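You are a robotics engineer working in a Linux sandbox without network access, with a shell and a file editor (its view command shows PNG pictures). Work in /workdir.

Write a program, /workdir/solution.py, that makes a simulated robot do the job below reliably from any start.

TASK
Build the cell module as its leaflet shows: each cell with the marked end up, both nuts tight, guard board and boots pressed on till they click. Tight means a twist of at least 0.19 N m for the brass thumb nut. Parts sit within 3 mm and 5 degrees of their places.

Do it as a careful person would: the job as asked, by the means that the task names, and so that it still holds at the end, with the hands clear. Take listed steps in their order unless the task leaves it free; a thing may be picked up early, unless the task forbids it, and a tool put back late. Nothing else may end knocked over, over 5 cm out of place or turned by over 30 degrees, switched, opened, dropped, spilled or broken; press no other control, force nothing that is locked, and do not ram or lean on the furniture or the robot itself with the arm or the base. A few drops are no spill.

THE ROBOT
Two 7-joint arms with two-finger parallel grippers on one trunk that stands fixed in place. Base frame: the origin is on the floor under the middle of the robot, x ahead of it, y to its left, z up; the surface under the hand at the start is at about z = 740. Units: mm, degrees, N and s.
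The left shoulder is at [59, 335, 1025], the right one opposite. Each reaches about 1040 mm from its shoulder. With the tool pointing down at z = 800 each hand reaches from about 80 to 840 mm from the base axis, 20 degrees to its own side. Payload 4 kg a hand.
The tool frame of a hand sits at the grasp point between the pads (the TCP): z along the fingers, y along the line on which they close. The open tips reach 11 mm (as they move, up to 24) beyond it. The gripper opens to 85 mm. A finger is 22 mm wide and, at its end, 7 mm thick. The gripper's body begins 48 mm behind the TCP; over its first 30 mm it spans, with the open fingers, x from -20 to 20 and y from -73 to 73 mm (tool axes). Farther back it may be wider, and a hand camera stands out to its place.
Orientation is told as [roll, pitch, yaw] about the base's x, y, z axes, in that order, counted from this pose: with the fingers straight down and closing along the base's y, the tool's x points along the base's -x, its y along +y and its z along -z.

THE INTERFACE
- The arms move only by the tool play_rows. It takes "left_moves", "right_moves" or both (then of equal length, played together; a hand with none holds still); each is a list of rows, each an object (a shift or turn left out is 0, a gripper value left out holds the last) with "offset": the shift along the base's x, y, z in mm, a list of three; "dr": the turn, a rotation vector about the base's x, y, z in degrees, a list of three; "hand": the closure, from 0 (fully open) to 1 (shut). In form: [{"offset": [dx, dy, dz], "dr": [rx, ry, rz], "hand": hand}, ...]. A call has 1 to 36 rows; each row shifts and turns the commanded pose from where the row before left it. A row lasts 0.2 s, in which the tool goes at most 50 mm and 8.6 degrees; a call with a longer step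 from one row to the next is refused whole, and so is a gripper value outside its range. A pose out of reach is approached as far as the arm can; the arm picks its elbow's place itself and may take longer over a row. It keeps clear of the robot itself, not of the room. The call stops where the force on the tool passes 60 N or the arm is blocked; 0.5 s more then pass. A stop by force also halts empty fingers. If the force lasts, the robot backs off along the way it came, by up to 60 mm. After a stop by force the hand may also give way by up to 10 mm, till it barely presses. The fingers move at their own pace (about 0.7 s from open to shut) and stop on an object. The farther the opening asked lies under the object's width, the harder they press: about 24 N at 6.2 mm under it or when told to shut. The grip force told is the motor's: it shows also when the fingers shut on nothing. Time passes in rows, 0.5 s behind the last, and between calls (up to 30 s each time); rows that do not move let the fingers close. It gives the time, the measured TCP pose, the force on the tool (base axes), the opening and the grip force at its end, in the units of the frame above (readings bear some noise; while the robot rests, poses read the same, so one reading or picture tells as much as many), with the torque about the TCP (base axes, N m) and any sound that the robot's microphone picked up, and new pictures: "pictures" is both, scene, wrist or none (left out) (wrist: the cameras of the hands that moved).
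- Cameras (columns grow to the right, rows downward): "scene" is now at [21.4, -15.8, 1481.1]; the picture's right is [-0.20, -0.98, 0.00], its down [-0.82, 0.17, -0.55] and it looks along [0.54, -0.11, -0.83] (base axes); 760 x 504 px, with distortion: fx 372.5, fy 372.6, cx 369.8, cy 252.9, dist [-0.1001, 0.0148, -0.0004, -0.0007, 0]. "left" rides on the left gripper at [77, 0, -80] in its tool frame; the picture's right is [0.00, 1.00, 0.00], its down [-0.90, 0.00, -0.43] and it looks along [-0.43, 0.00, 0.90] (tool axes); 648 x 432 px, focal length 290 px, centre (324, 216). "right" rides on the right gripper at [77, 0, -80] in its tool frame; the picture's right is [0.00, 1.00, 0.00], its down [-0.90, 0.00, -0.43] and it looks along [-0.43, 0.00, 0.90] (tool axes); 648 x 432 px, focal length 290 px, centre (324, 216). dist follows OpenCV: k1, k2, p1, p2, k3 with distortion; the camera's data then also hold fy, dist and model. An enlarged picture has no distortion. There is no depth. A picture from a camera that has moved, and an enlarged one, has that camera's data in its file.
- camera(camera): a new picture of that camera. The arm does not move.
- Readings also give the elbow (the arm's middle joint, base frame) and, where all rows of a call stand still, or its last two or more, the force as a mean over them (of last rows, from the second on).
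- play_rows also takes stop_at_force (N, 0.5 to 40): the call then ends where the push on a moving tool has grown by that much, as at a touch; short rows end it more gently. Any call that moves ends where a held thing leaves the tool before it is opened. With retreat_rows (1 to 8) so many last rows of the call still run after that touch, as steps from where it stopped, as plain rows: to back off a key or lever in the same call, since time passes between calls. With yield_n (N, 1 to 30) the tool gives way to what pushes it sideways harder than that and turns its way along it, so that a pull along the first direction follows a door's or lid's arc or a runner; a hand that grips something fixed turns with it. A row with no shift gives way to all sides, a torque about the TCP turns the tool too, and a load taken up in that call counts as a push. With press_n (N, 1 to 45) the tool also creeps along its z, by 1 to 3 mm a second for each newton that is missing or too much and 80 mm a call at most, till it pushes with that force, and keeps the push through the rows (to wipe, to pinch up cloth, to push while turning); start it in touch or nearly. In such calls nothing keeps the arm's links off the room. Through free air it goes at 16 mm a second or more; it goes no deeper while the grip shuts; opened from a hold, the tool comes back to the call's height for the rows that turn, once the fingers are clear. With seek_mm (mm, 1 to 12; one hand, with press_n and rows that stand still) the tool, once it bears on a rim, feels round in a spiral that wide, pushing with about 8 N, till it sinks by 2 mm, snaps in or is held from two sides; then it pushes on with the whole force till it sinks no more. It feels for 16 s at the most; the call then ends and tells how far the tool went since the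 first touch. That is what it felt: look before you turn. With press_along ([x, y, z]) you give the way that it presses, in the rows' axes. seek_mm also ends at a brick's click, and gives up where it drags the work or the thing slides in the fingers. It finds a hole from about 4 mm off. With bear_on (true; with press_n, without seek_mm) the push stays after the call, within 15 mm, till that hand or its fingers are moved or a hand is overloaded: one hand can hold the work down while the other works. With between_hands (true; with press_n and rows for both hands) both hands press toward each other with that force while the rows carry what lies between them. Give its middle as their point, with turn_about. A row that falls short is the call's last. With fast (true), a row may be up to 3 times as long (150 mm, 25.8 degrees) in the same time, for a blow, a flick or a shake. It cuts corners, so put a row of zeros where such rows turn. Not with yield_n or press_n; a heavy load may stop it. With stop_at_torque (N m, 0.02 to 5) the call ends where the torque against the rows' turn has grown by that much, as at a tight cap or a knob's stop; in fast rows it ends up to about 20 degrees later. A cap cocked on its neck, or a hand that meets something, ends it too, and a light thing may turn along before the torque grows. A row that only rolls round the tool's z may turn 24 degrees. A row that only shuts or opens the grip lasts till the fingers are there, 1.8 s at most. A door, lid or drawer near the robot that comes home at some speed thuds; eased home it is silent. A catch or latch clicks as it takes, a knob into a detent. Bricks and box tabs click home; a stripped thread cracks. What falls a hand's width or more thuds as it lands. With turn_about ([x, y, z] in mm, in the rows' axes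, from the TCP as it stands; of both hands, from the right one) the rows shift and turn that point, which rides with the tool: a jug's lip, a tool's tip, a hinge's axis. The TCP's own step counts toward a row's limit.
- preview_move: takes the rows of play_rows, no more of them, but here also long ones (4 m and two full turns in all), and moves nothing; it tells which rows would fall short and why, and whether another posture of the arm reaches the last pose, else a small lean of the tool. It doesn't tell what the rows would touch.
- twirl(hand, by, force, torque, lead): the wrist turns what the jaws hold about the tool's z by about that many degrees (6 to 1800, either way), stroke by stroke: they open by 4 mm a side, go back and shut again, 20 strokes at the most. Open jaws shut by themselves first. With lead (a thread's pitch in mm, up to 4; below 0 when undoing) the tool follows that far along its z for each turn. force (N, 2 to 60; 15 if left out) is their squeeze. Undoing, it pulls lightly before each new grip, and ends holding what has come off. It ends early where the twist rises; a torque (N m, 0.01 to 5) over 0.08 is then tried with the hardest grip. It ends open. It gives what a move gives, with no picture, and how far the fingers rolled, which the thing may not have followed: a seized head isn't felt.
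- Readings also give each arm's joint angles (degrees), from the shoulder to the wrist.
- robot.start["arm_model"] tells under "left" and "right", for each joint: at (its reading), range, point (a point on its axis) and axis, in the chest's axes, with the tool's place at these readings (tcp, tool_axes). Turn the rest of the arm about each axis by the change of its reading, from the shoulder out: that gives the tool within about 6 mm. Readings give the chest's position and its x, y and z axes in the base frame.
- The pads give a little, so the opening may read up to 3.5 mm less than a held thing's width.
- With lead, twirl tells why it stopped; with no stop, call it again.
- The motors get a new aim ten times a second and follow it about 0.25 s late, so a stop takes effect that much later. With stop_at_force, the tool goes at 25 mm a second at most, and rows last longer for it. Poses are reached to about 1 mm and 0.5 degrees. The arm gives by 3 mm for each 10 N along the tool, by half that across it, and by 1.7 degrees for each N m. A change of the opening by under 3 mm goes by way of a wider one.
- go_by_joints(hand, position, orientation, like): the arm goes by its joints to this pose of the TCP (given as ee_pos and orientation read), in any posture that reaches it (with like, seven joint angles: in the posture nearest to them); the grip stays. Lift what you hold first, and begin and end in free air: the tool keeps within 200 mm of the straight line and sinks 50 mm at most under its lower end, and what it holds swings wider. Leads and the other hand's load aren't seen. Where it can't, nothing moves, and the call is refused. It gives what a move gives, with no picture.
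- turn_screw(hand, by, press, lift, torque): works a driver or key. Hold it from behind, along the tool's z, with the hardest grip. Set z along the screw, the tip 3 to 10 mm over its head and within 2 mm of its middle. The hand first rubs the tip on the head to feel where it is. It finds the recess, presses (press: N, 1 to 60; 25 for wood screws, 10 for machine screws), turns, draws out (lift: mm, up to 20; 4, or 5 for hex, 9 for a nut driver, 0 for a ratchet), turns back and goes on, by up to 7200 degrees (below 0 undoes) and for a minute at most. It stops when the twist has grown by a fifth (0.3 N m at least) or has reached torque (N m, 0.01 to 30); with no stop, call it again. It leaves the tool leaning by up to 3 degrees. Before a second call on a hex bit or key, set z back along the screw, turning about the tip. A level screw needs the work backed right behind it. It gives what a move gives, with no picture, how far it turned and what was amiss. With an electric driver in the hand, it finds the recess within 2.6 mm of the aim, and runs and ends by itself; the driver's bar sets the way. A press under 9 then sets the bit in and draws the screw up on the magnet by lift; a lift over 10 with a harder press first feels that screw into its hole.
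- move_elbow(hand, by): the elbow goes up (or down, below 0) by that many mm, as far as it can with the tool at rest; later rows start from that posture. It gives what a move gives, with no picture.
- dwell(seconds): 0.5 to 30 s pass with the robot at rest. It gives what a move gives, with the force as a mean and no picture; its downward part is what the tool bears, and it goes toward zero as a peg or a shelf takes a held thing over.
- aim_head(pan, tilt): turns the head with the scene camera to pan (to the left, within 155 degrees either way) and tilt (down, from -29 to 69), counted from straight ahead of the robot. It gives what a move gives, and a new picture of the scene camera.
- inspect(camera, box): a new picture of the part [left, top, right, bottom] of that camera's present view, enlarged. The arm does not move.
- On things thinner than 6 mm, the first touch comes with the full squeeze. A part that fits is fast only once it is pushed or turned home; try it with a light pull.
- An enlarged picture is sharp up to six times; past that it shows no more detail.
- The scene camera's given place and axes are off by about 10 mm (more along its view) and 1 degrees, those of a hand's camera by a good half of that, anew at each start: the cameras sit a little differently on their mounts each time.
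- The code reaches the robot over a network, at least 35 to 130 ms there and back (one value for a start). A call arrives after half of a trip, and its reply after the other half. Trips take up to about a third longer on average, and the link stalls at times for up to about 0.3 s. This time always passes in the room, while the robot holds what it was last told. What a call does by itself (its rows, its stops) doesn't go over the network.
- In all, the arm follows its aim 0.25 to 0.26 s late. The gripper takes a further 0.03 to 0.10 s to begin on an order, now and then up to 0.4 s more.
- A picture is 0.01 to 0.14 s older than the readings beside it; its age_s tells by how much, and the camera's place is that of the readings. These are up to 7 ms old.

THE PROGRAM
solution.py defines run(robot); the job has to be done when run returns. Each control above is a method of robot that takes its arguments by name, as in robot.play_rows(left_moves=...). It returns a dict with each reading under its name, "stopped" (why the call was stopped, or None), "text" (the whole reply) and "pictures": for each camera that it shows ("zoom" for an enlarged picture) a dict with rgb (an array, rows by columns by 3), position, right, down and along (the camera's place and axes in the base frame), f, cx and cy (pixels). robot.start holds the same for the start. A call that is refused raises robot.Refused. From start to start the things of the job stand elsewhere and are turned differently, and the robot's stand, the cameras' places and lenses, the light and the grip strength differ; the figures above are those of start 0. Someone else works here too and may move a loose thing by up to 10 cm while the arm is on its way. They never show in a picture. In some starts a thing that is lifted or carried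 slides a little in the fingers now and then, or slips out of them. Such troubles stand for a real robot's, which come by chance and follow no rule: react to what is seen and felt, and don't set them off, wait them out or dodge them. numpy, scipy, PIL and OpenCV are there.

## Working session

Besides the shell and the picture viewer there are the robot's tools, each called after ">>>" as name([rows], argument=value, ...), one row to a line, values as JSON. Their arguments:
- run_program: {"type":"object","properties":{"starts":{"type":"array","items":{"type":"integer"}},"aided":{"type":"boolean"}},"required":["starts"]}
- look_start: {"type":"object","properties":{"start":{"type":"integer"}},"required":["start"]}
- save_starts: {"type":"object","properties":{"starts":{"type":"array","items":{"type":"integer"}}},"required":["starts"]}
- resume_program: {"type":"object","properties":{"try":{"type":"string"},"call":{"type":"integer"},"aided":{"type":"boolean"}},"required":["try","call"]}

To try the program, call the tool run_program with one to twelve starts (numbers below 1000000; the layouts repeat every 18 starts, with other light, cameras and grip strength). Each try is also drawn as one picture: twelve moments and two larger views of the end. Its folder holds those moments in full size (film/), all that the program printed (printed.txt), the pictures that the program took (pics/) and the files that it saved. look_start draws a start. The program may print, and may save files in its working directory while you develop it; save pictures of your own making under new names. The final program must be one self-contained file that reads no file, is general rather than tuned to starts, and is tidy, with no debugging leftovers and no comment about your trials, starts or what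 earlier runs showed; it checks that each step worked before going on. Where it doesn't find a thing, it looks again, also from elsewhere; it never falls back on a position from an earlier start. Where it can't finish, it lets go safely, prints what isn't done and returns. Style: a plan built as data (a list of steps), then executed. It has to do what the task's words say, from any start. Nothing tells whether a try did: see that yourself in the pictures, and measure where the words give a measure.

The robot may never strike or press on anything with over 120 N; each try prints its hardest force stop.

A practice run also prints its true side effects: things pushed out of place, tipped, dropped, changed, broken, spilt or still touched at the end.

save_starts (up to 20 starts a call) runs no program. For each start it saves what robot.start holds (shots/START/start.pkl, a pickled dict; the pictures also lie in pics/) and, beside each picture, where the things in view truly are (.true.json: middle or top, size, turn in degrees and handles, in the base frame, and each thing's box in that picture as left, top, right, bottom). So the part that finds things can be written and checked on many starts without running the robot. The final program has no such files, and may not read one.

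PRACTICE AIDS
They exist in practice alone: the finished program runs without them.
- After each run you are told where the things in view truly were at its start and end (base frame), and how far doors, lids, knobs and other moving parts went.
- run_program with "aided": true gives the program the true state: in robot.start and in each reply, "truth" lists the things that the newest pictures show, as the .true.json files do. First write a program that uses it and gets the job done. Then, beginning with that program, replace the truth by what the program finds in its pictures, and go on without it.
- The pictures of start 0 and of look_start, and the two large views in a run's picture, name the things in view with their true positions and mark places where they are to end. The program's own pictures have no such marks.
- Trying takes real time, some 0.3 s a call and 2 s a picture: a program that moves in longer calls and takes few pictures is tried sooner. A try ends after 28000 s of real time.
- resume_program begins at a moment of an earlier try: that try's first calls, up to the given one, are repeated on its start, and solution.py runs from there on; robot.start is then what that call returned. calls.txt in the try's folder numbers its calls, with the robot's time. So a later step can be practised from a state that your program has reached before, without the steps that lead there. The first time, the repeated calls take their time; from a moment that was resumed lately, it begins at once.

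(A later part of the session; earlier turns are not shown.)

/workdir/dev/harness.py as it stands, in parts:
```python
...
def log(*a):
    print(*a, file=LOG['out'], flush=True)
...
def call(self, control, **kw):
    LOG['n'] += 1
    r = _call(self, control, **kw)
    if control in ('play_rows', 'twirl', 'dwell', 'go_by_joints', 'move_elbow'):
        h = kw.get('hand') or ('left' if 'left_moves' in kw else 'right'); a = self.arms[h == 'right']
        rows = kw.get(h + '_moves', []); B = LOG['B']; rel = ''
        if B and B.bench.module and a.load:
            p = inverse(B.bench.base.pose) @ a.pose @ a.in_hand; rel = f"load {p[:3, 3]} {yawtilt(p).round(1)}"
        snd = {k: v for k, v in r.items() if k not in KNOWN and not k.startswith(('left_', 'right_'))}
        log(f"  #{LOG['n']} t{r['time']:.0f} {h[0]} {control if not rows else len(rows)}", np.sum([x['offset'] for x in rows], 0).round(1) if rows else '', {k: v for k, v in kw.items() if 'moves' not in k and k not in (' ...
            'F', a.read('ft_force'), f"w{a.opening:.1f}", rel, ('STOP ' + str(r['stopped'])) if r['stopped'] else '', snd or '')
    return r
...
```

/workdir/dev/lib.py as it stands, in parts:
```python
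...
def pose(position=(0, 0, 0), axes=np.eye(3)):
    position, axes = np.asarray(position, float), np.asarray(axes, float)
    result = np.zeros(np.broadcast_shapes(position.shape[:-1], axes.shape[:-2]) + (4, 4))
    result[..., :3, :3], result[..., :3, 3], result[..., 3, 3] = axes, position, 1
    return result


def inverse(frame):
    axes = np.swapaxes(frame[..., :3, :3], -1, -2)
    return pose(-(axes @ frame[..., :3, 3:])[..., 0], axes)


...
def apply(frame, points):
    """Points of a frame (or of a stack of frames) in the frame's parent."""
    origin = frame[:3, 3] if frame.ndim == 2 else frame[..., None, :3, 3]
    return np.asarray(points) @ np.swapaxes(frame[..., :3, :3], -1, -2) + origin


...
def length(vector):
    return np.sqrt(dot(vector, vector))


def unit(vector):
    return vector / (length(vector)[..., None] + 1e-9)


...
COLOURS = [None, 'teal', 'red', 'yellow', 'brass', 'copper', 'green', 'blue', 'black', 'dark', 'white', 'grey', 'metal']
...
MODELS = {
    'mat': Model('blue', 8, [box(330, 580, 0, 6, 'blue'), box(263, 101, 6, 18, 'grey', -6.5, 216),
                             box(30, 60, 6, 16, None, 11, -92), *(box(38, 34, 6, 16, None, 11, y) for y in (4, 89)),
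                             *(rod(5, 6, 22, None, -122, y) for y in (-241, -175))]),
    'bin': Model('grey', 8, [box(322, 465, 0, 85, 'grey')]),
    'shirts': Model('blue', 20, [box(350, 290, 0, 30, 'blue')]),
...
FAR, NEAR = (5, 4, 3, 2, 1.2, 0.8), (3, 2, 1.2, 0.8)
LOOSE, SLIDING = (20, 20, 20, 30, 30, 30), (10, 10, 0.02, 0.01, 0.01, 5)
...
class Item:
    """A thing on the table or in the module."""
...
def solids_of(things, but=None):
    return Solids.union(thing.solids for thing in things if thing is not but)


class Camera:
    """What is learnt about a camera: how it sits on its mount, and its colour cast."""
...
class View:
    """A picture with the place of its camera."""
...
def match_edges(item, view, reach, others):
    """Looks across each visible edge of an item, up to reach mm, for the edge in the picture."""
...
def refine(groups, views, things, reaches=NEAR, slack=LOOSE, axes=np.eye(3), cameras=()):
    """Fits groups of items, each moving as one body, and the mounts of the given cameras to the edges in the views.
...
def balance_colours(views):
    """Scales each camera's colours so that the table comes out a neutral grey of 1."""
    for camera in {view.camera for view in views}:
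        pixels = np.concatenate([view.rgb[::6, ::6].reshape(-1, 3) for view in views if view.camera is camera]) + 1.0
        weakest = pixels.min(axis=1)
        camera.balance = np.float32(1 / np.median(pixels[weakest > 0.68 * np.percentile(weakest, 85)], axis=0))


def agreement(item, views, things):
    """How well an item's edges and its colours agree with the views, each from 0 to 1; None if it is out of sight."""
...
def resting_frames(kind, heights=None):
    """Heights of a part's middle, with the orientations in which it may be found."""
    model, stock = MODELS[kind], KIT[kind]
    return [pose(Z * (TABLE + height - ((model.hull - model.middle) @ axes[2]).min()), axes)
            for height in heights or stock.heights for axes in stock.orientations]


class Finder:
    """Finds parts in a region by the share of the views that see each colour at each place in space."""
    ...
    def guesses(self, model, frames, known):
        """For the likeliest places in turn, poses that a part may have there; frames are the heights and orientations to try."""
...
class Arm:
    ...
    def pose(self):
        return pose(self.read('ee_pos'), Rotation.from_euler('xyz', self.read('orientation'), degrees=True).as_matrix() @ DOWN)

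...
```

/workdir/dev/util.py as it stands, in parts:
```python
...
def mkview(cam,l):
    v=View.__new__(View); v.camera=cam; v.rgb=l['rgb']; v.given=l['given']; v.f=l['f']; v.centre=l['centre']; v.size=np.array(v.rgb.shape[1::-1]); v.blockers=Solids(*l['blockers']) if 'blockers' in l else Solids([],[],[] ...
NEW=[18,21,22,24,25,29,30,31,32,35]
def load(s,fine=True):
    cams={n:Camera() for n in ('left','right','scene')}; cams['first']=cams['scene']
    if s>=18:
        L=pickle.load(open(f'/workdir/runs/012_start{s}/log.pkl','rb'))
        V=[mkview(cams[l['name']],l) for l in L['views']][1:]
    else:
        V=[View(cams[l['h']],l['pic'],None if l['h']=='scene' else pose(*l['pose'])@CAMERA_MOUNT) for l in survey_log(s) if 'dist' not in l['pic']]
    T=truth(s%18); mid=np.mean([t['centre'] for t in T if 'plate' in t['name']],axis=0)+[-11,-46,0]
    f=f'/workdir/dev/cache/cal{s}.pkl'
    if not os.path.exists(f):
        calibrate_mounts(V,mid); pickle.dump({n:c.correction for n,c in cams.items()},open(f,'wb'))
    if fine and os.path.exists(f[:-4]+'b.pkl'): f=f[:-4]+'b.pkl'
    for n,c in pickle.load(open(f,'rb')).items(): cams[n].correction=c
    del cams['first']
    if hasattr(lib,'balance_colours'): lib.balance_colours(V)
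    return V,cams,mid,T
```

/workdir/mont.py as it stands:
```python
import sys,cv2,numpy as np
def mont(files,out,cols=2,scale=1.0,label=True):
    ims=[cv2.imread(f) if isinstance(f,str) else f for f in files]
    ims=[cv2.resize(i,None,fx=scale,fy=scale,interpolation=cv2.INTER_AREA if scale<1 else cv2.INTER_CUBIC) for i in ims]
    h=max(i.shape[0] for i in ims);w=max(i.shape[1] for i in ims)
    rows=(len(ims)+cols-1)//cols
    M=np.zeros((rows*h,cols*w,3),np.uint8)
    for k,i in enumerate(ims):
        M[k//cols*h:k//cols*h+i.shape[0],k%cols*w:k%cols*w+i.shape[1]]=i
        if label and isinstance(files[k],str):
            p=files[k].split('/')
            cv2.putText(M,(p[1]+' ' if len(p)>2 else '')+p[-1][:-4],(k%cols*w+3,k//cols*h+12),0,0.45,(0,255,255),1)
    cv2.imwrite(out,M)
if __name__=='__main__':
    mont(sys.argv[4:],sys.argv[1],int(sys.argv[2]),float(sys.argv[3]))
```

```bash
cd /workdir; cat runs/013_start15/out.txt | cut -c1-260 | sed -n '28,200p'
```

```text
  #54 t158 l 7 [ 1.   3.7 -0. ]  F [-0.2  1.3  0.2] w85.2   {"left joints allow a turn about the tool's z of": [320.0, -120.0]}
  #56 t163 l 20 [ 23.2 -10.8   1.9]  F [ 0.3  0.4 -0.1] w85.2   {"left joints allow a turn about the tool's z of": [190.0, -180.0]}
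  #58 t167 l 14 [-50.1 -56.8  -9.8]  F [-0.8 -0.2  0.8] w85.2   {"left joints allow a turn about the tool's z of": [180.0, -200.0]}
base [575.08  10.17 802.59] [ -0.02   0.02 -89.97]
holder [787.28  65.31 760.36] [ 0.07  0.08 90.01]
cell [591.89 156.58 780.81] [  0.11  -0.33 -49.54]
cell [362.62 204.11 774.6 ] [  0.     0.36 106.18]
cell [719.16 200.89 780.64] [  0.54   0.86 117.75]
cell [666.4  255.49 780.68] [  -0.76   -0.05 -134.06]
cell [719.67 255.92 780.52] [ 1.42  0.65 -6.  ]
cell [665.99 200.25 780.65] [-0.05  0.29 54.23]
cell [560.43 200.02 780.37] [   0.95   -0.69 -168.11]
cell [612.92 255.38 780.47] [  0.24   0.02 163.35]
plate [685.02 100.34 756.89] [-0.39 -0.29 90.03]
plate [685.17  15.18 756.97] [-0.06  0.18 90.08]
board [685.47 -81.89 758.68] [-2.1   0.33 90.26]
sensor [828.47 202.23 770.26] [-1.85 -0.52 28.56]
black boot [943.77  33.86 767.28] [-50.16   4.34 127.9 ]
sleeve [943.79 200.4  768.57] [ 29.31  -1.04 -55.42]
sleeve [939.54 -32.7  766.23] [-30.28   0.89 -18.66]
[-1.28  1.46  2.33] [0.76 0.02 0.71]
[ 1.07 -2.05 14.42] [-0.19 -0.3  -0.39]
[-3.79 -2.3  -3.33] [ 0.08 -0.24 -0.29]
STATE 0 call 59 real 141s cpu 69s
STEP 0 temperature sensor
  #60 t174 l 15 [291.4 232.7 -60.7]  F [-0.5  0.3 -0.3] w22.4   {"left joints allow a turn about the tool's z of": [180.0, -200.0]}
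  fit1 pick sensor at [830.2 202.3 770.3] moved [1.7  0.03 0.  ] [-0.  0. -0.] agree [0.57 0.97]
  #62 t175 l 3 [ -0.6  -0.2 -26.7]  F [ 0.3 -0.2  0.6] w22.4   {"left joints allow a turn about the tool's z of": [180.0, -200.0]}
  #63 t177 l 6 [  1.1  -0.1 -28.1] {'stop_at_force': 6} F [0.5 0.  0.2] w22.4   {"left joints allow a turn about the tool's z of": [190.0, -200.0]}
  #64 t178 l 3 [0. 0. 0.]  F [0.1 1.4 1.2] w12.4   {"left joints allow a turn about the tool's z of": [190.0, -200.0]}
  #65 t180 l 5 [ 0.  0. 25.]  F [ 0.2  0.3 -0.2] w12.4 load [-192.3  255.2   25.1] [  0.5  -1.8 -61.5]  {"left joints allow a turn about the tool's z of": [180.0, -200.0]}
  #66 t184 l 17 [-251.  -196.9   30.1]  F [-0.3  0.7  0.2] w12.4 load [ 2.45 -0.58 53.1 ] [-0.  -0.2 -0.1]  {"left joints allow a turn about the tool's z of": [290.0, -120.0]}
  fit2 measure sensor at [574.2   7.  821.6] moved [-0.27 -0.76 -2.1 ] [-0.34  1.26 -0.  ] agree [0.56 0.95]
  fit3 measure base at [574.9  10.2 802.6] moved [-0.21  0.07  0.  ] [ 0.   -0.    0.08] agree [0.72 0.66]
  #69 t186 l 3 [  0.1   3.1 -10.1]  F [-0.4 -0.4  0.3] w12.4 load [-1.23  1.11 41.68] [ 0.1  0.2 -0.2]  {"left joints allow a turn about the tool's z of": [290.0, -120.0]}
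  #70 t187 l 3 [-1.3 -1.1 -5.7]  F [-0.3  0.7  0.7] w12.4 load [ 0.09 -0.28 36.56] [-0.3 -0.   0.2]  {"left joints allow a turn about the tool's z of": [290.0, -120.0]}
  #71 t188 l 5 [  0.  -0. -10.] {'stop_at_force': 6} F [-0.7 -0.6  0.3] w12.4 load [-0.71 -0.29 26.56] [-0.3 -0.   0.2]  {"left joints allow a turn about the tool's z of": [290.0, -120.0]}
  #72 t190 l 3 [  0.   -0.  -10.6] {'stop_at_force': 6} F [-0.5 -0.9  0.6] w12.4 load [-0.32 -0.29 15.66] [-0.3 -0.   0.2]  {"left joints allow a turn about the tool's z of": [290.0, -120.0]}
  #73 t191 l 4 [ 0.  -0.  -7.7] {'stop_at_force': 6} F [-1.4 -0.2  3. ] w12.4 load [-0.4   0.16  9.47] [-0.3 -0.1  0.3]  {"left joints allow a turn about the tool's z of": [290.0, -120.0]}
  #74 t193 l 3 [0. 0. 0.]  F [-0.1  0.3  0.5] w17.1   {"left joints allow a turn about the tool's z of": [290.0, -120.0]}
  #75 t194 l 6 [-0.  0. 60.]  F [ 0.  -0.2  0. ] w17.1   {"left joints allow a turn about the tool's z of": [290.0, -120.0]}
  fit4 check base at [575.3  10.2 802.6] moved [ 0.39 -0.07 -0.  ] [-0.   -0.   -0.04] agree [0.73 0.66]
STATE 1 call 76 real 159s cpu 70s
STEP 1 cell with + up
  #77 t205 l 30 [ 95.4 194.    1.7]  F [0.1 1.  0.8] w30.6   {"left joints allow a turn about the tool's z of": [80.0, -320.0]}
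  fit5 pick cell at [665.8 200.  780.7] moved [-0.16 -0.26  0.  ] [-0. -0. -0.] agree [0.59 0.91]
  #79 t206 l 3 [ -1.   -0.7 -26.3]  F [-0.6 -0.1  0.4] w30.6   {"left joints allow a turn about the tool's z of": [80.0, -320.0]}
  #80 t208 l 6 [ -1.1   0.3 -28. ] {'stop_at_force': 6} F [ 0.6  0.1 -0.2] w30.6   {"left joints allow a turn about the tool's z of": [90.0, -320.0]}
  #81 t210 l 3 [0. 0. 0.]  F [ 0.8 -0.6 -0.3] w20.6   {"left joints allow a turn about the tool's z of": [90.0, -320.0]}
  #82 t211 l 5 [ 0.  0. 25.]  F [ 0.8 -0.1 -0.5] w20.6 load [-189.95   91.19   22.62] [  -0.3   -0.  -175.8]  {"left joints allow a turn about the tool's z of": [80.0, -320.0]}
  #83 t218 l 31 [-111.  -149.3   32.4]  F [-0.4 -0.6  0.1] w20.6 load [-42.09 -21.43  55.09] [-0.2  0.4 -0.2]  {"left joints allow a turn about the tool's z of": [290.0, -130.0]}
  fit6 measure cell at [554.4  51.9 837.8] moved [ 0.36 -0.47  0.19] [-0.34  0.51  0.04] agree [0.65 0.95]
  fit7 measure base at [575.2  10.4 802.6] moved [-0.03  0.19  0.  ] [-0.   -0.   -0.03] agree [0.63 0.76]
  #86 t220 l 3 [ -0.8   0.1 -14.3]  F [ 0.2  0.7 -0.3] w20.6 load [-41.86 -20.16  40.88] [ 0.1 -0.1  0.2]  {"left joints allow a turn about the tool's z of": [290.0, -130.0]}
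  #87 t221 l 3 [-0.8  0.3 -4.9]  F [ 0.1  0.5 -0.5] w20.6 load [-42.17 -20.86  36.38] [ 0.1 -0.1  0.2]  {"left joints allow a turn about the tool's z of": [290.0, -130.0]}
  #88 t222 l 5 [  0.  -0. -10.] {'stop_at_force': 6} F [-0.1  0.  -0.2] w20.6 load [-41.57 -21.47  25.58] [ 0.1 -0.1  0.2]  {"left joints allow a turn about the tool's z of": [290.0, -130.0]}
  #89 t223 l 2 [ 0.  -0.  -9.6] {'stop_at_force': 6} F [-0.7  0.5 -0.6] w20.6 load [-41.46 -21.09  15.78] [ 0.2 -0.   0.2]  {"left joints allow a turn about the tool's z of": [290.0, -130.0]}
  #90 t225 l 4 [ 0.  -0.  -7.8] {'stop_at_force': 6} F [-1.1  1.7  3.1] w20.6 load [-41.18 -21.17  10.28] [ 0.1 -0.1  0.2]  {"left joints allow a turn about the tool's z of": [290.0, -140.0]}
  #91 t226 l 3 [0. 0. 0.]  F [-0.1  0.2 -0.9] w25.6   {"left joints allow a turn about the tool's z of": [290.0, -140.0]}
  #92 t228 l 6 [-0.  0. 60.]  F [-0.2  0.1  0.4] w25.6   {"left joints allow a turn about the tool's z of": [290.0, -130.0]}
  fit8 check base at [575.1  10.2 802.6] moved [-0.17 -0.2   0.  ] [ 0.   -0.    0.06] agree [0.66 0.79]
STATE 2 call 93 real 185s cpu 74s
STEP 2 cell with + up
  #94 t238 l 31 [ 39.2 104.  -15.8]  F [0.4 0.8 0.3] w30.7   {"left joints allow a turn about the tool's z of": [80.0, -350.0]}
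  fit9 pick cell at [591.7 156.4 780.8] moved [-0.19 -0.16  0.  ] [-0. -0. -0.] agree [0.66 0.96]
  #96 t239 l 3 [ -1.8  -1.5 -26.8]  F [-0.1 -0.3  0.4] w30.7   {"left joints allow a turn about the tool's z of": [80.0, -350.0]}
  #97 t241 l 6 [ -0.5   0.1 -28.1] {'stop_at_force': 6} F [ 0.5  0.2 -0.1] w30.7   {"left joints allow a turn about the tool's z of": [80.0, -350.0]}
  #98 t243 l 3 [0. 0. 0.]  F [-0.8  0.3  0.1] w21.0   {"left joints allow a turn about the tool's z of": [80.0, -350.0]}
  #99 t244 l 5 [ 0.  0. 25.]  F [ 0.5  0.6 -0.4] w21.0 load [-146.95   16.09   22.67] [   0.3    0.1 -119.6]  {"left joints allow a turn about the tool's z of": [80.0, -350.0]}
  #100 t250 l 24 [   4.7 -103.    32.4]  F [-0.3 -0.6 -1.4] w21.0 load [-41.81  20.21  54.52] [ 0.1 -0.2 -0. ]  {"left joints allow a turn about the tool's z of": [200.0, -210.0]}
  fit10 measure cell at [595.7  52.4 837.6] moved [0.58 0.46 0.47] [-0.11  0.57  0.02] agree [0.67 0.91]
  fit11 measure base at [575.1  10.3 802.6] moved [ 0.04  0.18 -0.01] [0.   0.   0.11] agree [0.72 0.8 ]
  #103 t252 l 3 [  0.   0. -14.]  F [ 0.1 -1.  -0.2] w21.0 load [-42.83  20.97  41.4 ] [ 0.2 -0.1 -0.1]  {"left joints allow a turn about the tool's z of": [200.0, -210.0]}
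  #104 t253 l 3 [ 0.1 -0.6 -5.4]  F [-0.9  0.2 -1.4] w21.0 load [-40.62  20.69  35.5 ] [-0.1  0.3  0.4]  {"left joints allow a turn about the tool's z of": [200.0, -210.0]}
  #105 t254 l 5 [  0.  -0. -10.] {'stop_at_force': 6} F [-0.4  1.1 -1. ] w21.0 load [-41.36  21.03  26.5 ] [0.1 0.4 0.4]  {"left joints allow a turn about the tool's z of": [200.0, -210.0]}
  #106 t256 l 3 [  0.   -0.  -10.5] {'stop_at_force': 6} F [ 0.8  0.8 -1.9] w21.0 load [-41.11  21.07  16.6 ] [-0.1  0.1  0.4]  {"left joints allow a turn about the tool's z of": [200.0, -210.0]}
  #107 t257 l 5 [ 0.  -0.  -8.6] {'stop_at_force': 6} F [-0.9  1.7  4.4] w21.0 load [-40.76  21.29  10.5 ] [-0.1  0.2  0.4]  {"left joints allow a turn about the tool's z of": [200.0, -210.0]}
  #108 t259 l 3 [0. 0. 0.]  F [-0.1 -0.8 -0.6] w25.5   {"left joints allow a turn about the tool's z of": [200.0, -210.0]}
  #109 t261 l 7 [-0.  0. 60.]  F [0.4 0.1 0. ] w26.1   {"left joints allow a turn about the tool's z of": [200.0, -210.0]}
  fit12 check base at [575.2  10.  802.6] moved [ 0.06 -0.32 -0.01] [ 0.    0.   -0.01] agree [0.69 0.75]
STATE 3 call 110 real 212s cpu 78s
STEP 3 cell with + up
  #111 t268 l 16 [ 69.6 204.2 -13.9]  F [ 0.3  0.2 -0.5] w31.0   {"left joints allow a turn about the tool's z of": [250.0, -150.0]}
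  fit13 pick cell at [666.3 255.5 780.7] moved [-0.12 -0.03 -0.  ] [ 0.  0. -0.] agree [0.59 0.91]
  #113 t269 l 3 [  0.4   0.5 -26.9]  F [0.1 0.1 0.9] w31.0   {"left joints allow a turn about the tool's z of": [250.0, -150.0]}
  #114 t271 l 6 [ -0.5   0.6 -27.9] {'stop_at_force': 6} F [-0.4  0.2  0.5] w31.0   {"left joints allow a turn about the tool's z of": [260.0, -160.0]}
  #115 t272 l 3 [0. 0. 0.]  F [-0.5 -0.1 -0.1] w20.6   {"left joints allow a turn about the tool's z of": [260.0, -160.0]}
  #116 t274 l 5 [ 0.  0. 25.]  F [ 0.  -0.2  0. ] w20.6 load [-245.86   91.29   22.97] [  0.1  -0.7 175.7]  {"left joints allow a turn about the tool's z of": [250.0, -150.0]}
  #117 t281 l 31 [-110.  -262.4   32.1]  F [ 0.6 -1.  -1.1] w20.6 load [ 14.65 -20.43  54.12] [ 0.1  0.  -0. ]  {"left joints allow a turn about the tool's z of": [100.0, -300.0]}
  fit14 measure cell at [555.5  -5.1 837.3] moved [ 0.7  -0.37  0.62] [ 1.09 -0.24  0.01] agree [0.67 0.96]
  fit15 measure base at [575.   10.  802.6] moved [-0.15 -0.03 -0.01] [ 0.    0.   -0.23] agree [0.67 0.89]
  #120 t282 l 3 [ -1.3   1.9 -13.7]  F [ 0.3 -0.2 -0.6] w20.6 load [ 14.92 -21.11  40.64] [0.1 0.  0.1]  {"left joints allow a turn about the tool's z of": [110.0, -300.0]}
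  #121 t283 l 3 [ 0.1  1.  -4.6]  F [-0.1  0.2 -0.9] w20.6 load [ 13.23 -20.71  36.34] [0.1 0.1 0.1]  {"left joints allow a turn about the tool's z of": [110.0, -310.0]}
  #122 t285 l 5 [  0.  -0. -10.] {'stop_at_force': 6} F [-0.9 -1.  -1.7] w20.6 load [ 13.19 -21.06  27.64] [-0.2  0.1  0.1]  {"left joints allow a turn about the tool's z of": [110.0, -310.0]}
  #123 t286 l 3 [  0.   -0.  -11.6] {'stop_at_force': 6} F [-2.8 -1.6 -0.3] w20.6 load [ 13.14 -20.68  14.44] [0.  0.3 0.1]  {"left joints allow a turn about the tool's z of": [110.0, -310.0]}
  #124 t287 l 4 [ 0.  -0.  -6.4] {'stop_at_force': 6} F [-0.1 -2.2  3.4] w20.6 load [ 13.27 -21.    10.64] [-0.2 -0.1  0.1]  {"left joints allow a turn about the tool's z of": [110.0, -310.0]}
  #125 t289 l 3 [0. 0. 0.]  F [0.2 0.1 0.4] w26.1   {"left joints allow a turn about the tool's z of": [110.0, -310.0]}
  #126 t291 l 6 [-0.  0. 60.]  F [0.1 0.3 0.5] w26.1   {"left joints allow a turn about the tool's z of": [100.0, -300.0]}
  fit16 check base at [574.9  10.  802.6] moved [-0.12  0.04 -0.  ] [ 0.   -0.    0.03] agree [0.64 0.94]
STATE 4 call 127 real 242s cpu 81s
STEP 4 cell with + up
  #128 t298 l 18 [-190.7  206.3  -22.6]  F [-0.4  0.4 -0.7] w30.7   {"left joints allow a turn about the tool's z of": [230.0, -280.0]}
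  fit17 pick cell at [363.3 203.5 774.6] moved [ 0.66 -0.64 -0.  ] [ 0.  0. -0.] agree [0.63 0.96]
  #130 t299 l 3 [  1.2  -2.2 -26.6]  F [-0.5 -0.5 -0.3] w30.7   {"left joints allow a turn about the tool's z of": [230.0, -280.0]}
  #131 t301 l 6 [  0.4  -0.3 -28.2] {'stop_at_force': 6} F [0.3 0.  0. ] w30.7   {"left joints allow a turn about the tool's z of": [230.0, -270.0]}
  #132 t302 l 3 [0. 0. 0.]  F [ 0.9 -0.1  0.5] w20.7   {"left joints allow a turn about the tool's z of": [230.0, -270.0]}
  #133 t304 l 5 [ 0.  0. 25.]  F [ 0.4  0.2 -0.7] w20.7 load [-192.57 -211.78   17.08] [ -0.3   0.  -53.8]  {"left joints allow a turn about the tool's z of": [230.0, -270.0]}
  #134 t308 l 17 [ 233.1 -204.6   38.1]  F [-0.3 -0.7 -0.5] w20.7 load [13.38 18.89 54.74] [0.2 0.1 0. ]  {"left joints allow a turn about the tool's z of": [230.0, -160.0]}
  fit18 measure cell at [593.1  -3.2 837.3] moved [-0.77  0.25  0.02] [-0.01  0.66  0.06] agree [0.69 0.89]
  fit19 measure base at [575.1  10.  802.5] moved [ 0.17 -0.06 -0.01] [0.   0.   0.03] agree [0.69 0.89]
  #137 t309 l 3 [  2.5  -0.6 -13.7]  F [-0.3 -0.6 -1.3] w20.7 load [13.8  21.47 41.34] [ 0.1  0.  -0. ]  {"left joints allow a turn about the tool's z of": [230.0, -160.0]}
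  #138 t310 l 3 [-0.5 -0.1 -5.3]  F [-0.6 -0.7 -0.8] w20.7 load [14.72 21.35 35.64] [ 0.   0.1 -0. ]  {"left joints allow a turn about the tool's z of": [230.0, -160.0]}
  #139 t312 l 5 [  0.  -0. -10.] {'stop_at_force': 6} F [-0.6  0.9 -0.8] w20.7 load [13.99 20.72 30.34] [ 0.1  0.1 -0. ] STOP stopped in row 5 (left hand): the force on the tool changed by as much as was asked; the commanded pose now lies on the row's line, as
Traceback (most recent call last):
  File "solution.py", line 1265, in run
    B.fit(PLAN[index])
    ~~~~~^^^^^^^^^^^^^
  File "solution.py", line 1154, in fit
    getattr(self, step.finish)(arm, step)
    ~~~~~~~~~~~~~~~~~~~~~~~~~~^^^^^^^^^^^
  File "solution.py", line 1171, in set_in
    raise Trouble(f'the {step.kind} does not go in')
<run_path>.Trouble: the cell does not go in
```

```bash
cd /workdir && sed -i "s/and not k.startswith(('left_', 'right_'))/and not k.startswith(('left', 'right'))/" dev/harness.py; cat runs/013_start15/out.txt | cut -c1-100 | sed -n '1,27p'; grep STOP runs/013_start15/out.txt | sed 's/.*STOP//'; ls runs/013_start15/pics | head -30; cd runs/013_start15; python /workdir/mont.py /workdir/pics/m.png 3 0.8 fit001.jpg fit002.jpg fit003.jpg fit016.jpg fit018.jpg fit019.jpg; python -c "
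import pickle;print(pickle.load(open('state00.pkl','rb'))['middle'])"
```

```text
  #1 t4 l 17 [-19.9 317.2   5.6]  F [ 0.5 -0.1  0.3] w85.2   {"left joints allow a turn about the to
  #2 t9 r 17 [ -22.5 -321.3   -8.5]  F [0.5 1.2 0.3] w85.1   {"right joints allow a turn about the t
  #5 t13 l 7 [ 0.2 -0.2  1. ]  F [ 0.1 -0.2 -0.5] w85.2   {"left joints allow a turn about the tool'
  #6 t15 r 7 [-1.  -0.4  0.9]  F [-0.3  0.4  0.6] w85.1   {"right joints allow a turn about the tool
  #12 t24 l 33 [247.1 -20.1 -68.7]  F [-0.3  0.  -0.4] w85.2   {"left joints allow a turn about the 
  #14 t29 l 17 [ -51.7 -184.7  -40.6]  F [-0.2  0.4 -0.5] w85.2   {"left joints allow a turn about t
  #16 t36 l 29 [-223.7  157.4   36. ]  F [ 1.  -0.6 -0.7] w85.2   {"left joints allow a turn about t
  #18 t39 l 12 [ 173.6 -180.2   -0.9]  F [ 0.3 -0.8  0.2] w85.2   {"left joints allow a turn about t
  #20 t44 l 21 [-15.6 248.5   2.6]  F [-0.4 -0.1 -0.2] w85.2   {"left joints allow a turn about the 
  #22 t48 l 13 [149.3 -45.5  -3.4]  F [-0.5  0.  -1. ] w85.2   {"left joints allow a turn about the 
  #24 t53 l 19 [-17.7 -50.   -9.9]  F [ 0.7 -0.3 -0.1] w85.2   {"left joints allow a turn about the 
  #26 t56 l 13 [-263.5   73.8   82.3]  F [-0.1 -0.1  0.5] w85.2   {"left joints allow a turn about t
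  #27 t61 r 20 [265.2 516.6 -91.9]  F [-0.7  0.3 -0.8] w85.1   {"right joints allow a turn about the
  #29 t65 r 16 [-52.8 164.1  -8.5]  F [-0.2  0.2  0. ] w85.1   {"right joints allow a turn about the
  #31 t70 r 16 [-209.4  -27.5   32. ]  F [-0.1 -0.1  0.1] w85.1   {"right joints allow a turn about 
  #33 t74 r 17 [77.5 63.1 -4.9]  F [ 0.6  0.4 -0.6] w85.1   {"right joints allow a turn about the to
  #35 t78 r 13 [  56.8 -190.5   -6.8]  F [-0.2  0.1 -0.5] w85.1   {"right joints allow a turn about 
  #37 t81 r 13 [126.3  61.6  -2.4]  F [-0.1  0.1 -1. ] w85.1   {"right joints allow a turn about the
  #39 t84 r 11 [-62.9  11.3  -4.9]  F [-0.2  0.7 -0.4] w85.1   {"right joints allow a turn about the
  #41 t119 r 20 [-51.2 -98.2 -74.3]  F [ 0.1  0.3 -0.3] w85.1   {"right joints allow a turn about th
  #43 t127 r 36 [ 14.  -11.3   0.1]  F [ 0.2 -0.2 -0.7] w85.1   {"right joints allow a turn about th
  #44 t128 r 3 [0. 0. 0.]  F [ 0.3  0.1 -0.1] w85.1   {"right joints allow a turn about the tool's z
  #46 t133 r 19 [ 20.8 -12.   -1.3]  F [-0.4  0.1  0.4] w85.1   {"right joints allow a turn about th
  #48 t137 r 15 [-48.4  78.7  -7.3]  F [-0.4  0.6  0.2] w85.1   {"right joints allow a turn about th
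  #50 t142 r 20 [-131.5 -555.5  169.1]  F [-0.3  0.4  0.7] w85.1   {"right joints allow a turn about
  #51 t148 l 22 [ 147.6 -511.3 -159.2]  F [-0.3 -0.1 -0.4] w85.2   {"left joints allow a turn about 
  #53 t156 l 36 [11.1 42.2 -0.1]  F [ 0.4 -0.1  0.7] w85.2   {"left joints allow a turn about the to
 stopped in row 5 (left hand): the force on the tool changed by as much as was asked; the commanded pose now lies on the row's line, as far along as the tool got {"left joints allow a turn about the tool's z of": [230.0, -160.0], 'stopped in row 5 (left hand)': "the force on the tool changed by as much as was asked; the commanded pose now lies on the row's line, as far along as the tool got"}
000_left.json
000_left.png
000_right.json
000_right.png
000_scene.json
000_scene.png
004_scene.json
004_scene.png
005_zoom.json
005_zoom.png
009_scene.json
009_scene.png
010_zoom.json
010_zoom.png
011_zoom.json
011_zoom.png
012_zoom.json
012_zoom.png
013_zoom.json
013_zoom.png
016_zoom.json
016_zoom.png
018_zoom.json
018_zoom.png
021_zoom.json
021_zoom.png
023_zoom.json
023_zoom.png
026_zoom.json
026_zoom.png
[660. 295. 740.]
```

View /workdir/pics/m.png

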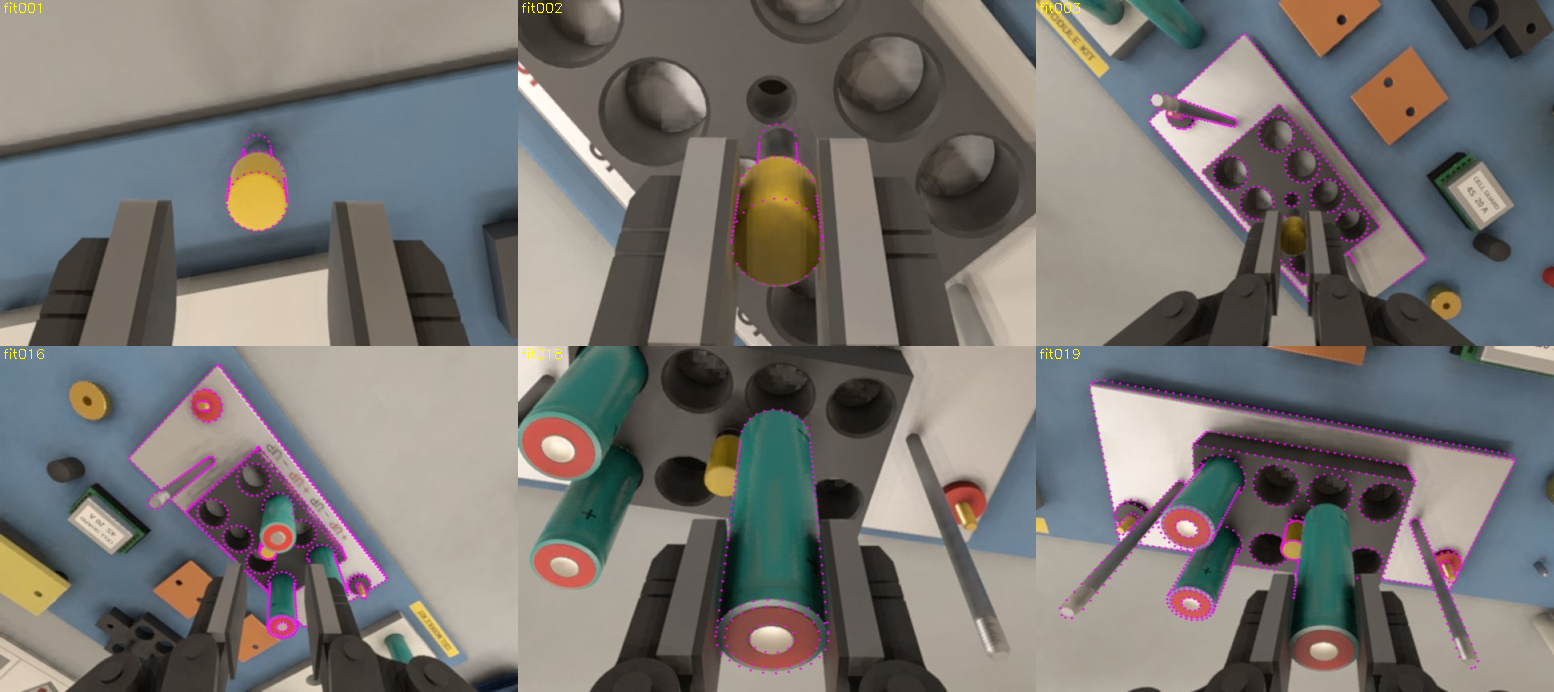

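```bash
cd /workdir/dev; cat >> util.py <<'EOF'
def loadfit(f):
    L=pickle.load(open(f,'rb')); V=[]
    for l in L['views']:
        c=Camera(); c.balance=l['balance']; V.append(mkview(c,l))
    T=[Item(*t) for t in L['things']]
    return V,T,[T[i] for i in L['group']],L['before']
EOF
cat > dz.py <<'EOF'
from util import *
# dz.py kind files: per-shape, per-level offsets (dz, outward)
kind=sys.argv[1]; acc={}
for f in sys.argv[2:]:
    V,T,G,_=loadfit(f)
    for it in G:
      if it.kind==kind:
        for v in V:
            m=match_edges(it,v,2.5,solids_of(T,it))
            if m is None: continue
            M=it.model; R=it.pose[:3,:3]
            for k,s in enumerate(m.samples):
                out=(M.firsts[s]+M.seconds[s])*[1,1,0]
                if length(out)<.1: out=(apply(inverse(it.pose),m.points[k])-M.shapes[M.owners[s]].centre)*[1,1,0]
                key=(M.owners[s],'side' if abs(M.tangents[s][2])>.9 else round(M.points[s][2]+M.limbs[s],1))
                acc.setdefault(key,[]).append((m.normals[k]@R[:,2],m.normals[k]@(R@unit(out)),m.errors[k],m.weights[k]))
for key,a in sorted(acc.items(),key=lambda x:(x[0][0],str(x[0][1]))):
    a=np.array(a); r=least_squares(lambda x:np.append((a[:,:2]@x-a[:,2])*a[:,3],x*.1),[0,0],loss='cauchy',f_scale=.7)
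    sh=MODELS[kind].shapes[key[0]]
    print(sh.centre,sh.half*2,key[1],len(a),'dz,dr',r.x,'res',np.median(abs(r.fun)).round(2))
EOF
ulimit -v 2500000; timeout 500 python dz.py base ../runs/013_start15/fit*.pkl;  timeout 500 python dz.py cell ../runs/013_start15/fit0{05,06,09,10,13,14,17,18}.pkl
cat > t.py <<'EOF'
from util import *
import PIL.Image
def first(s):
    if s==15:
        j=json.load(open('/workdir/runs/013_start15/pics/005_zoom.json')); j['rgb']=np.array(PIL.Image.open('/workdir/runs/013_start15/pics/005_zoom.png'))[:,:,:3]
        return View(Camera(),j),np.array([675,10,0])
    L=pickle.load(open(f'/workdir/runs/012_start{s}/log.pkl','rb')); return mkview(Camera(),L['views'][0]),L['mid']
ims=[]
for s in [15]+NEW:
    v,mid=first(s); balance_colours([v]); t0=time.time()
    F=Finder([v],620*X,np.array([330,560])); out=[]
    for poses in itertools.islice(F.guesses(MODELS['mat'],resting_frames('mat')[::2],[]),5):
        it=Item('mat',poses[0]); c=it.centre-mid
        refine([[it]],[v],[],(24,16,12,8,6),SLIDING); refine([[it]],[v],[],FAR)
        out.append(f'{c[:2].round()} {np.array(agreement(it,[v],[]))}')
    print(s,round(time.time()-t0),*out)
    ims.append(cv2.resize(v.rgb[:,:,::-1]//2+127*(v.colours>>COLOURS.index('blue')&1)[...,None].astype(np.uint8),None,fx=.5,fy=.5))
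mont(ims,'/workdir/pics/m.png',4)
EOF
cat ../runs/013_start15/pics/005_zoom.json; timeout 500 python t.py
```

```text
[0. 0. 5.] [230. 100.  10.] 0.0 290 dz,dr [-1.41 -0.54] res 0.29
[0. 0. 5.] [230. 100.  10.] 10.0 1122 dz,dr [-0.6   0.23] res 0.18
[0. 0. 5.] [230. 100.  10.] side 20 dz,dr [ 0.   -0.65] res 0.6
[ 0.  0. 21.] [112.5  72.   22. ] 10.0 206 dz,dr [-0.93 -0.39] res 0.35
[ 0.  0. 21.] [112.5  72.   22. ] 32.0 622 dz,dr [-0.47 -0.08] res 0.38
[ 0.  0. 21.] [112.5  72.   22. ] side 96 dz,dr [ 0.   -0.53] res 0.26
[ 0.  0. 32.] [10. 10.  0.] 32.0 32 dz,dr [5.16 1.08] res 0.47
[-42. -21.  32.] [23.8 23.8  0. ] 32.0 100 dz,dr [ 0.83 -0.26] res 0.36
[-42.  21.  32.] [23.8 23.8  0. ] 32.0 125 dz,dr [ 0.97 -0.03] res 0.34
[-14. -21.  32.] [23.8 23.8  0. ] 32.0 130 dz,dr [ 0.34 -0.22] res 0.43
[-14.  21.  32.] [23.8 23.8  0. ] 32.0 151 dz,dr [-0.07 -0.14] res 0.49
[ 14. -21.  32.] [23.8 23.8  0. ] 32.0 97 dz,dr [ 0.45 -0.33] res 0.36
[14. 21. 32.] [23.8 23.8  0. ] 32.0 162 dz,dr [ 0.18 -0.23] res 0.68
[ 42. -21.  32.] [23.8 23.8  0. ] 32.0 128 dz,dr [ 0.69 -0.29] res 0.61
[42. 21. 32.] [23.8 23.8  0. ] 32.0 164 dz,dr [ 0.48 -0.29] res 0.61
[-72.   0.  60.] [  6.   6. 100.] 10.0 23 dz,dr [ 0.17 -0.67] res 0.22
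[-72.   0.  60.] [  6.   6. 100.] 110.0 23 dz,dr [-0.85  0.1 ] res 0.48
[-72.   0.  60.] [  6.   6. 100.] side 278 dz,dr [ 0.   -0.36] res 0.39
[72.  0. 60.] [  6.   6. 100.] 10.0 22 dz,dr [ 0.62 -0.43] res 0.12
[72.  0. 60.] [  6.   6. 100.] 110.0 15 dz,dr [-0.27 -0.46] res 0.14
[72.  0. 60.] [  6.   6. 100.] side 311 dz,dr [ 0.   -0.27] res 0.24
[101. -26.  12.] [21. 21.  4.] 10.0 47 dz,dr [ 1.33 -0.35] res 0.23
[101. -26.  12.] [21. 21.  4.] 14.0 92 dz,dr [-0.39 -0.01] res 0.52
[101. -26.  12.] [21. 21.  4.] side 13 dz,dr [ 0.   -0.32] res 0.12
[-101.  -26.   12.] [21. 21.  4.] 10.0 45 dz,dr [ 1.1  -0.64] res 0.21
[-101.  -26.   12.] [21. 21.  4.] 14.0 93 dz,dr [-0.54 -0.08] res 0.52
[-101.  -26.   12.] [21. 21.  4.] side 13 dz,dr [ 0.   -0.53] res 0.2
[101. -26.  22.] [ 6.  6. 16.] 14.0 24 dz,dr [ 0.81 -0.21] res 0.21
[101. -26.  22.] [ 6.  6. 16.] 30.0 24 dz,dr [-1.27  0.2 ] res 0.34
[101. -26.  22.] [ 6.  6. 16.] side 36 dz,dr [0.   0.07] res 0.44
[-101.  -26.   22.] [ 6.  6. 16.] 14.0 26 dz,dr [ 1.87 -0.19] res 0.24
[-101.  -26.   22.] [ 6.  6. 16.] 30.0 25 dz,dr [-0.4  -0.02] res 0.19
[-101.  -26.   22.] [ 6.  6. 16.] side 36 dz,dr [0.   0.08] res 0.35
[ 0.  0. 35.] [21. 21. 70.] 0.0 96 dz,dr [-0.17 -0.11] res 0.84
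[ 0.  0. 35.] [21. 21. 70.] 70.0 208 dz,dr [-0.46 -0.32] res 1.14
[ 0.  0. 35.] [21. 21. 70.] side 448 dz,dr [0.   0.01] res 1.43
[ 0.  0. 70.] [17.6 17.6  0. ] 70.0 176 dz,dr [-0.    0.12] res 0.35
[ 0.  0. 70.] [8.4 8.4 0. ] 70.0 88 dz,dr [ 0.27 -0.04] res 0.57
{"position": [28.3, 0.2, 1487.1], "right": [0.0019, -1.0, 0.0], "down": [-0.7895, -0.0015, -0.6137], "along": [0.6137, 0.0012, -0.7895], "f": 548.4, "cx": 362.3, "cy": 247.0, "age_s": 0.128}15 2 [-22.   5.] [0.6  0.65] [-55. 398.] [0.16 0.17] [-130.  328.] [0.09 0.59] [ -12. -342.] [0.11 0.29] [28. -2.] [0.15 0.51]
18 2 [  8. -12.] [0.57 0.73] [-26. 324.] [0.18 0.27] [-32. -22.] [0.12 0.6 ] [-24. 361.] [0.16 0.34] [  76. -352.] [0.11 0.36]
21 2 [ -6. 328.] [0.2  0.25] [  2. -12.] [0.57 0.77] [ 54. 658.] [0.11 0.42] [-50.  -4.] [0.25 0.63] [-48. 334.] [0.12 0.37]
22 2 [-26. 334.] [0.2 0.2] [-44.  -2.] [0.14 0.63] [-154.  646.] [0.07 0.75] [  8. 348.] [0.13 0.3 ] [   8. -129.] [0.14 0.65]
24 2 [-22. 341.] [0.21 0.4 ] [ 4. -4.] [0.6  0.68] [124. 641.] [0.06 0.58] [-69. 341.] [0.12 0.53] [-36. -12.] [0.13 0.54]
25 2 [-24.  -9.] [0.49 0.73] [-16. 356.] [0.15 0.4 ] [18. -2.] [0.2 0.6] [-22. 408.] [0.18 0.65] [ 101. -332.] [0.1 0.5]
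29 2 [ 6. 34.] [0.42 0.57] [-14. 396.] [0.17 0.17] [  48. -319.] [0.15 0.36] [-36.  11.] [0.24 0.56] [ 18. 421.] [0.14 0.22]
30 2 [ 8. -2.] [0.57 0.75] [ -4. 348.] [0.18 0.35] [-36.  -4.] [0.13 0.61] [  34. -342.] [0.1  0.36] [-119.  398.] [0.1  0.67]
31 2 [-6. -6.] [0.55 0.73] [-34. 331.] [0.11 0.17] [-49.  -4.] [0.11 0.59] [  28. -349.] [0.13 0.26] [-59. 378.] [0.12 0.24]
32 2 [ 24. -12.] [0.56 0.69] [-42. 324.] [0.09 0.14] [-19. -24.] [0.14 0.61] [ 111. -339.] [0.08 0.44] [ -4. 326.] [0.14 0.15]
35 2 [-32. 298.] [0.19 0.18] [   6. -134.] [0.23 0.66] [  6. 281.] [0.14 0.4 ] [-214.  586.] [0.07 0.64] [ 48. -96.] [0.15 0.61]
```

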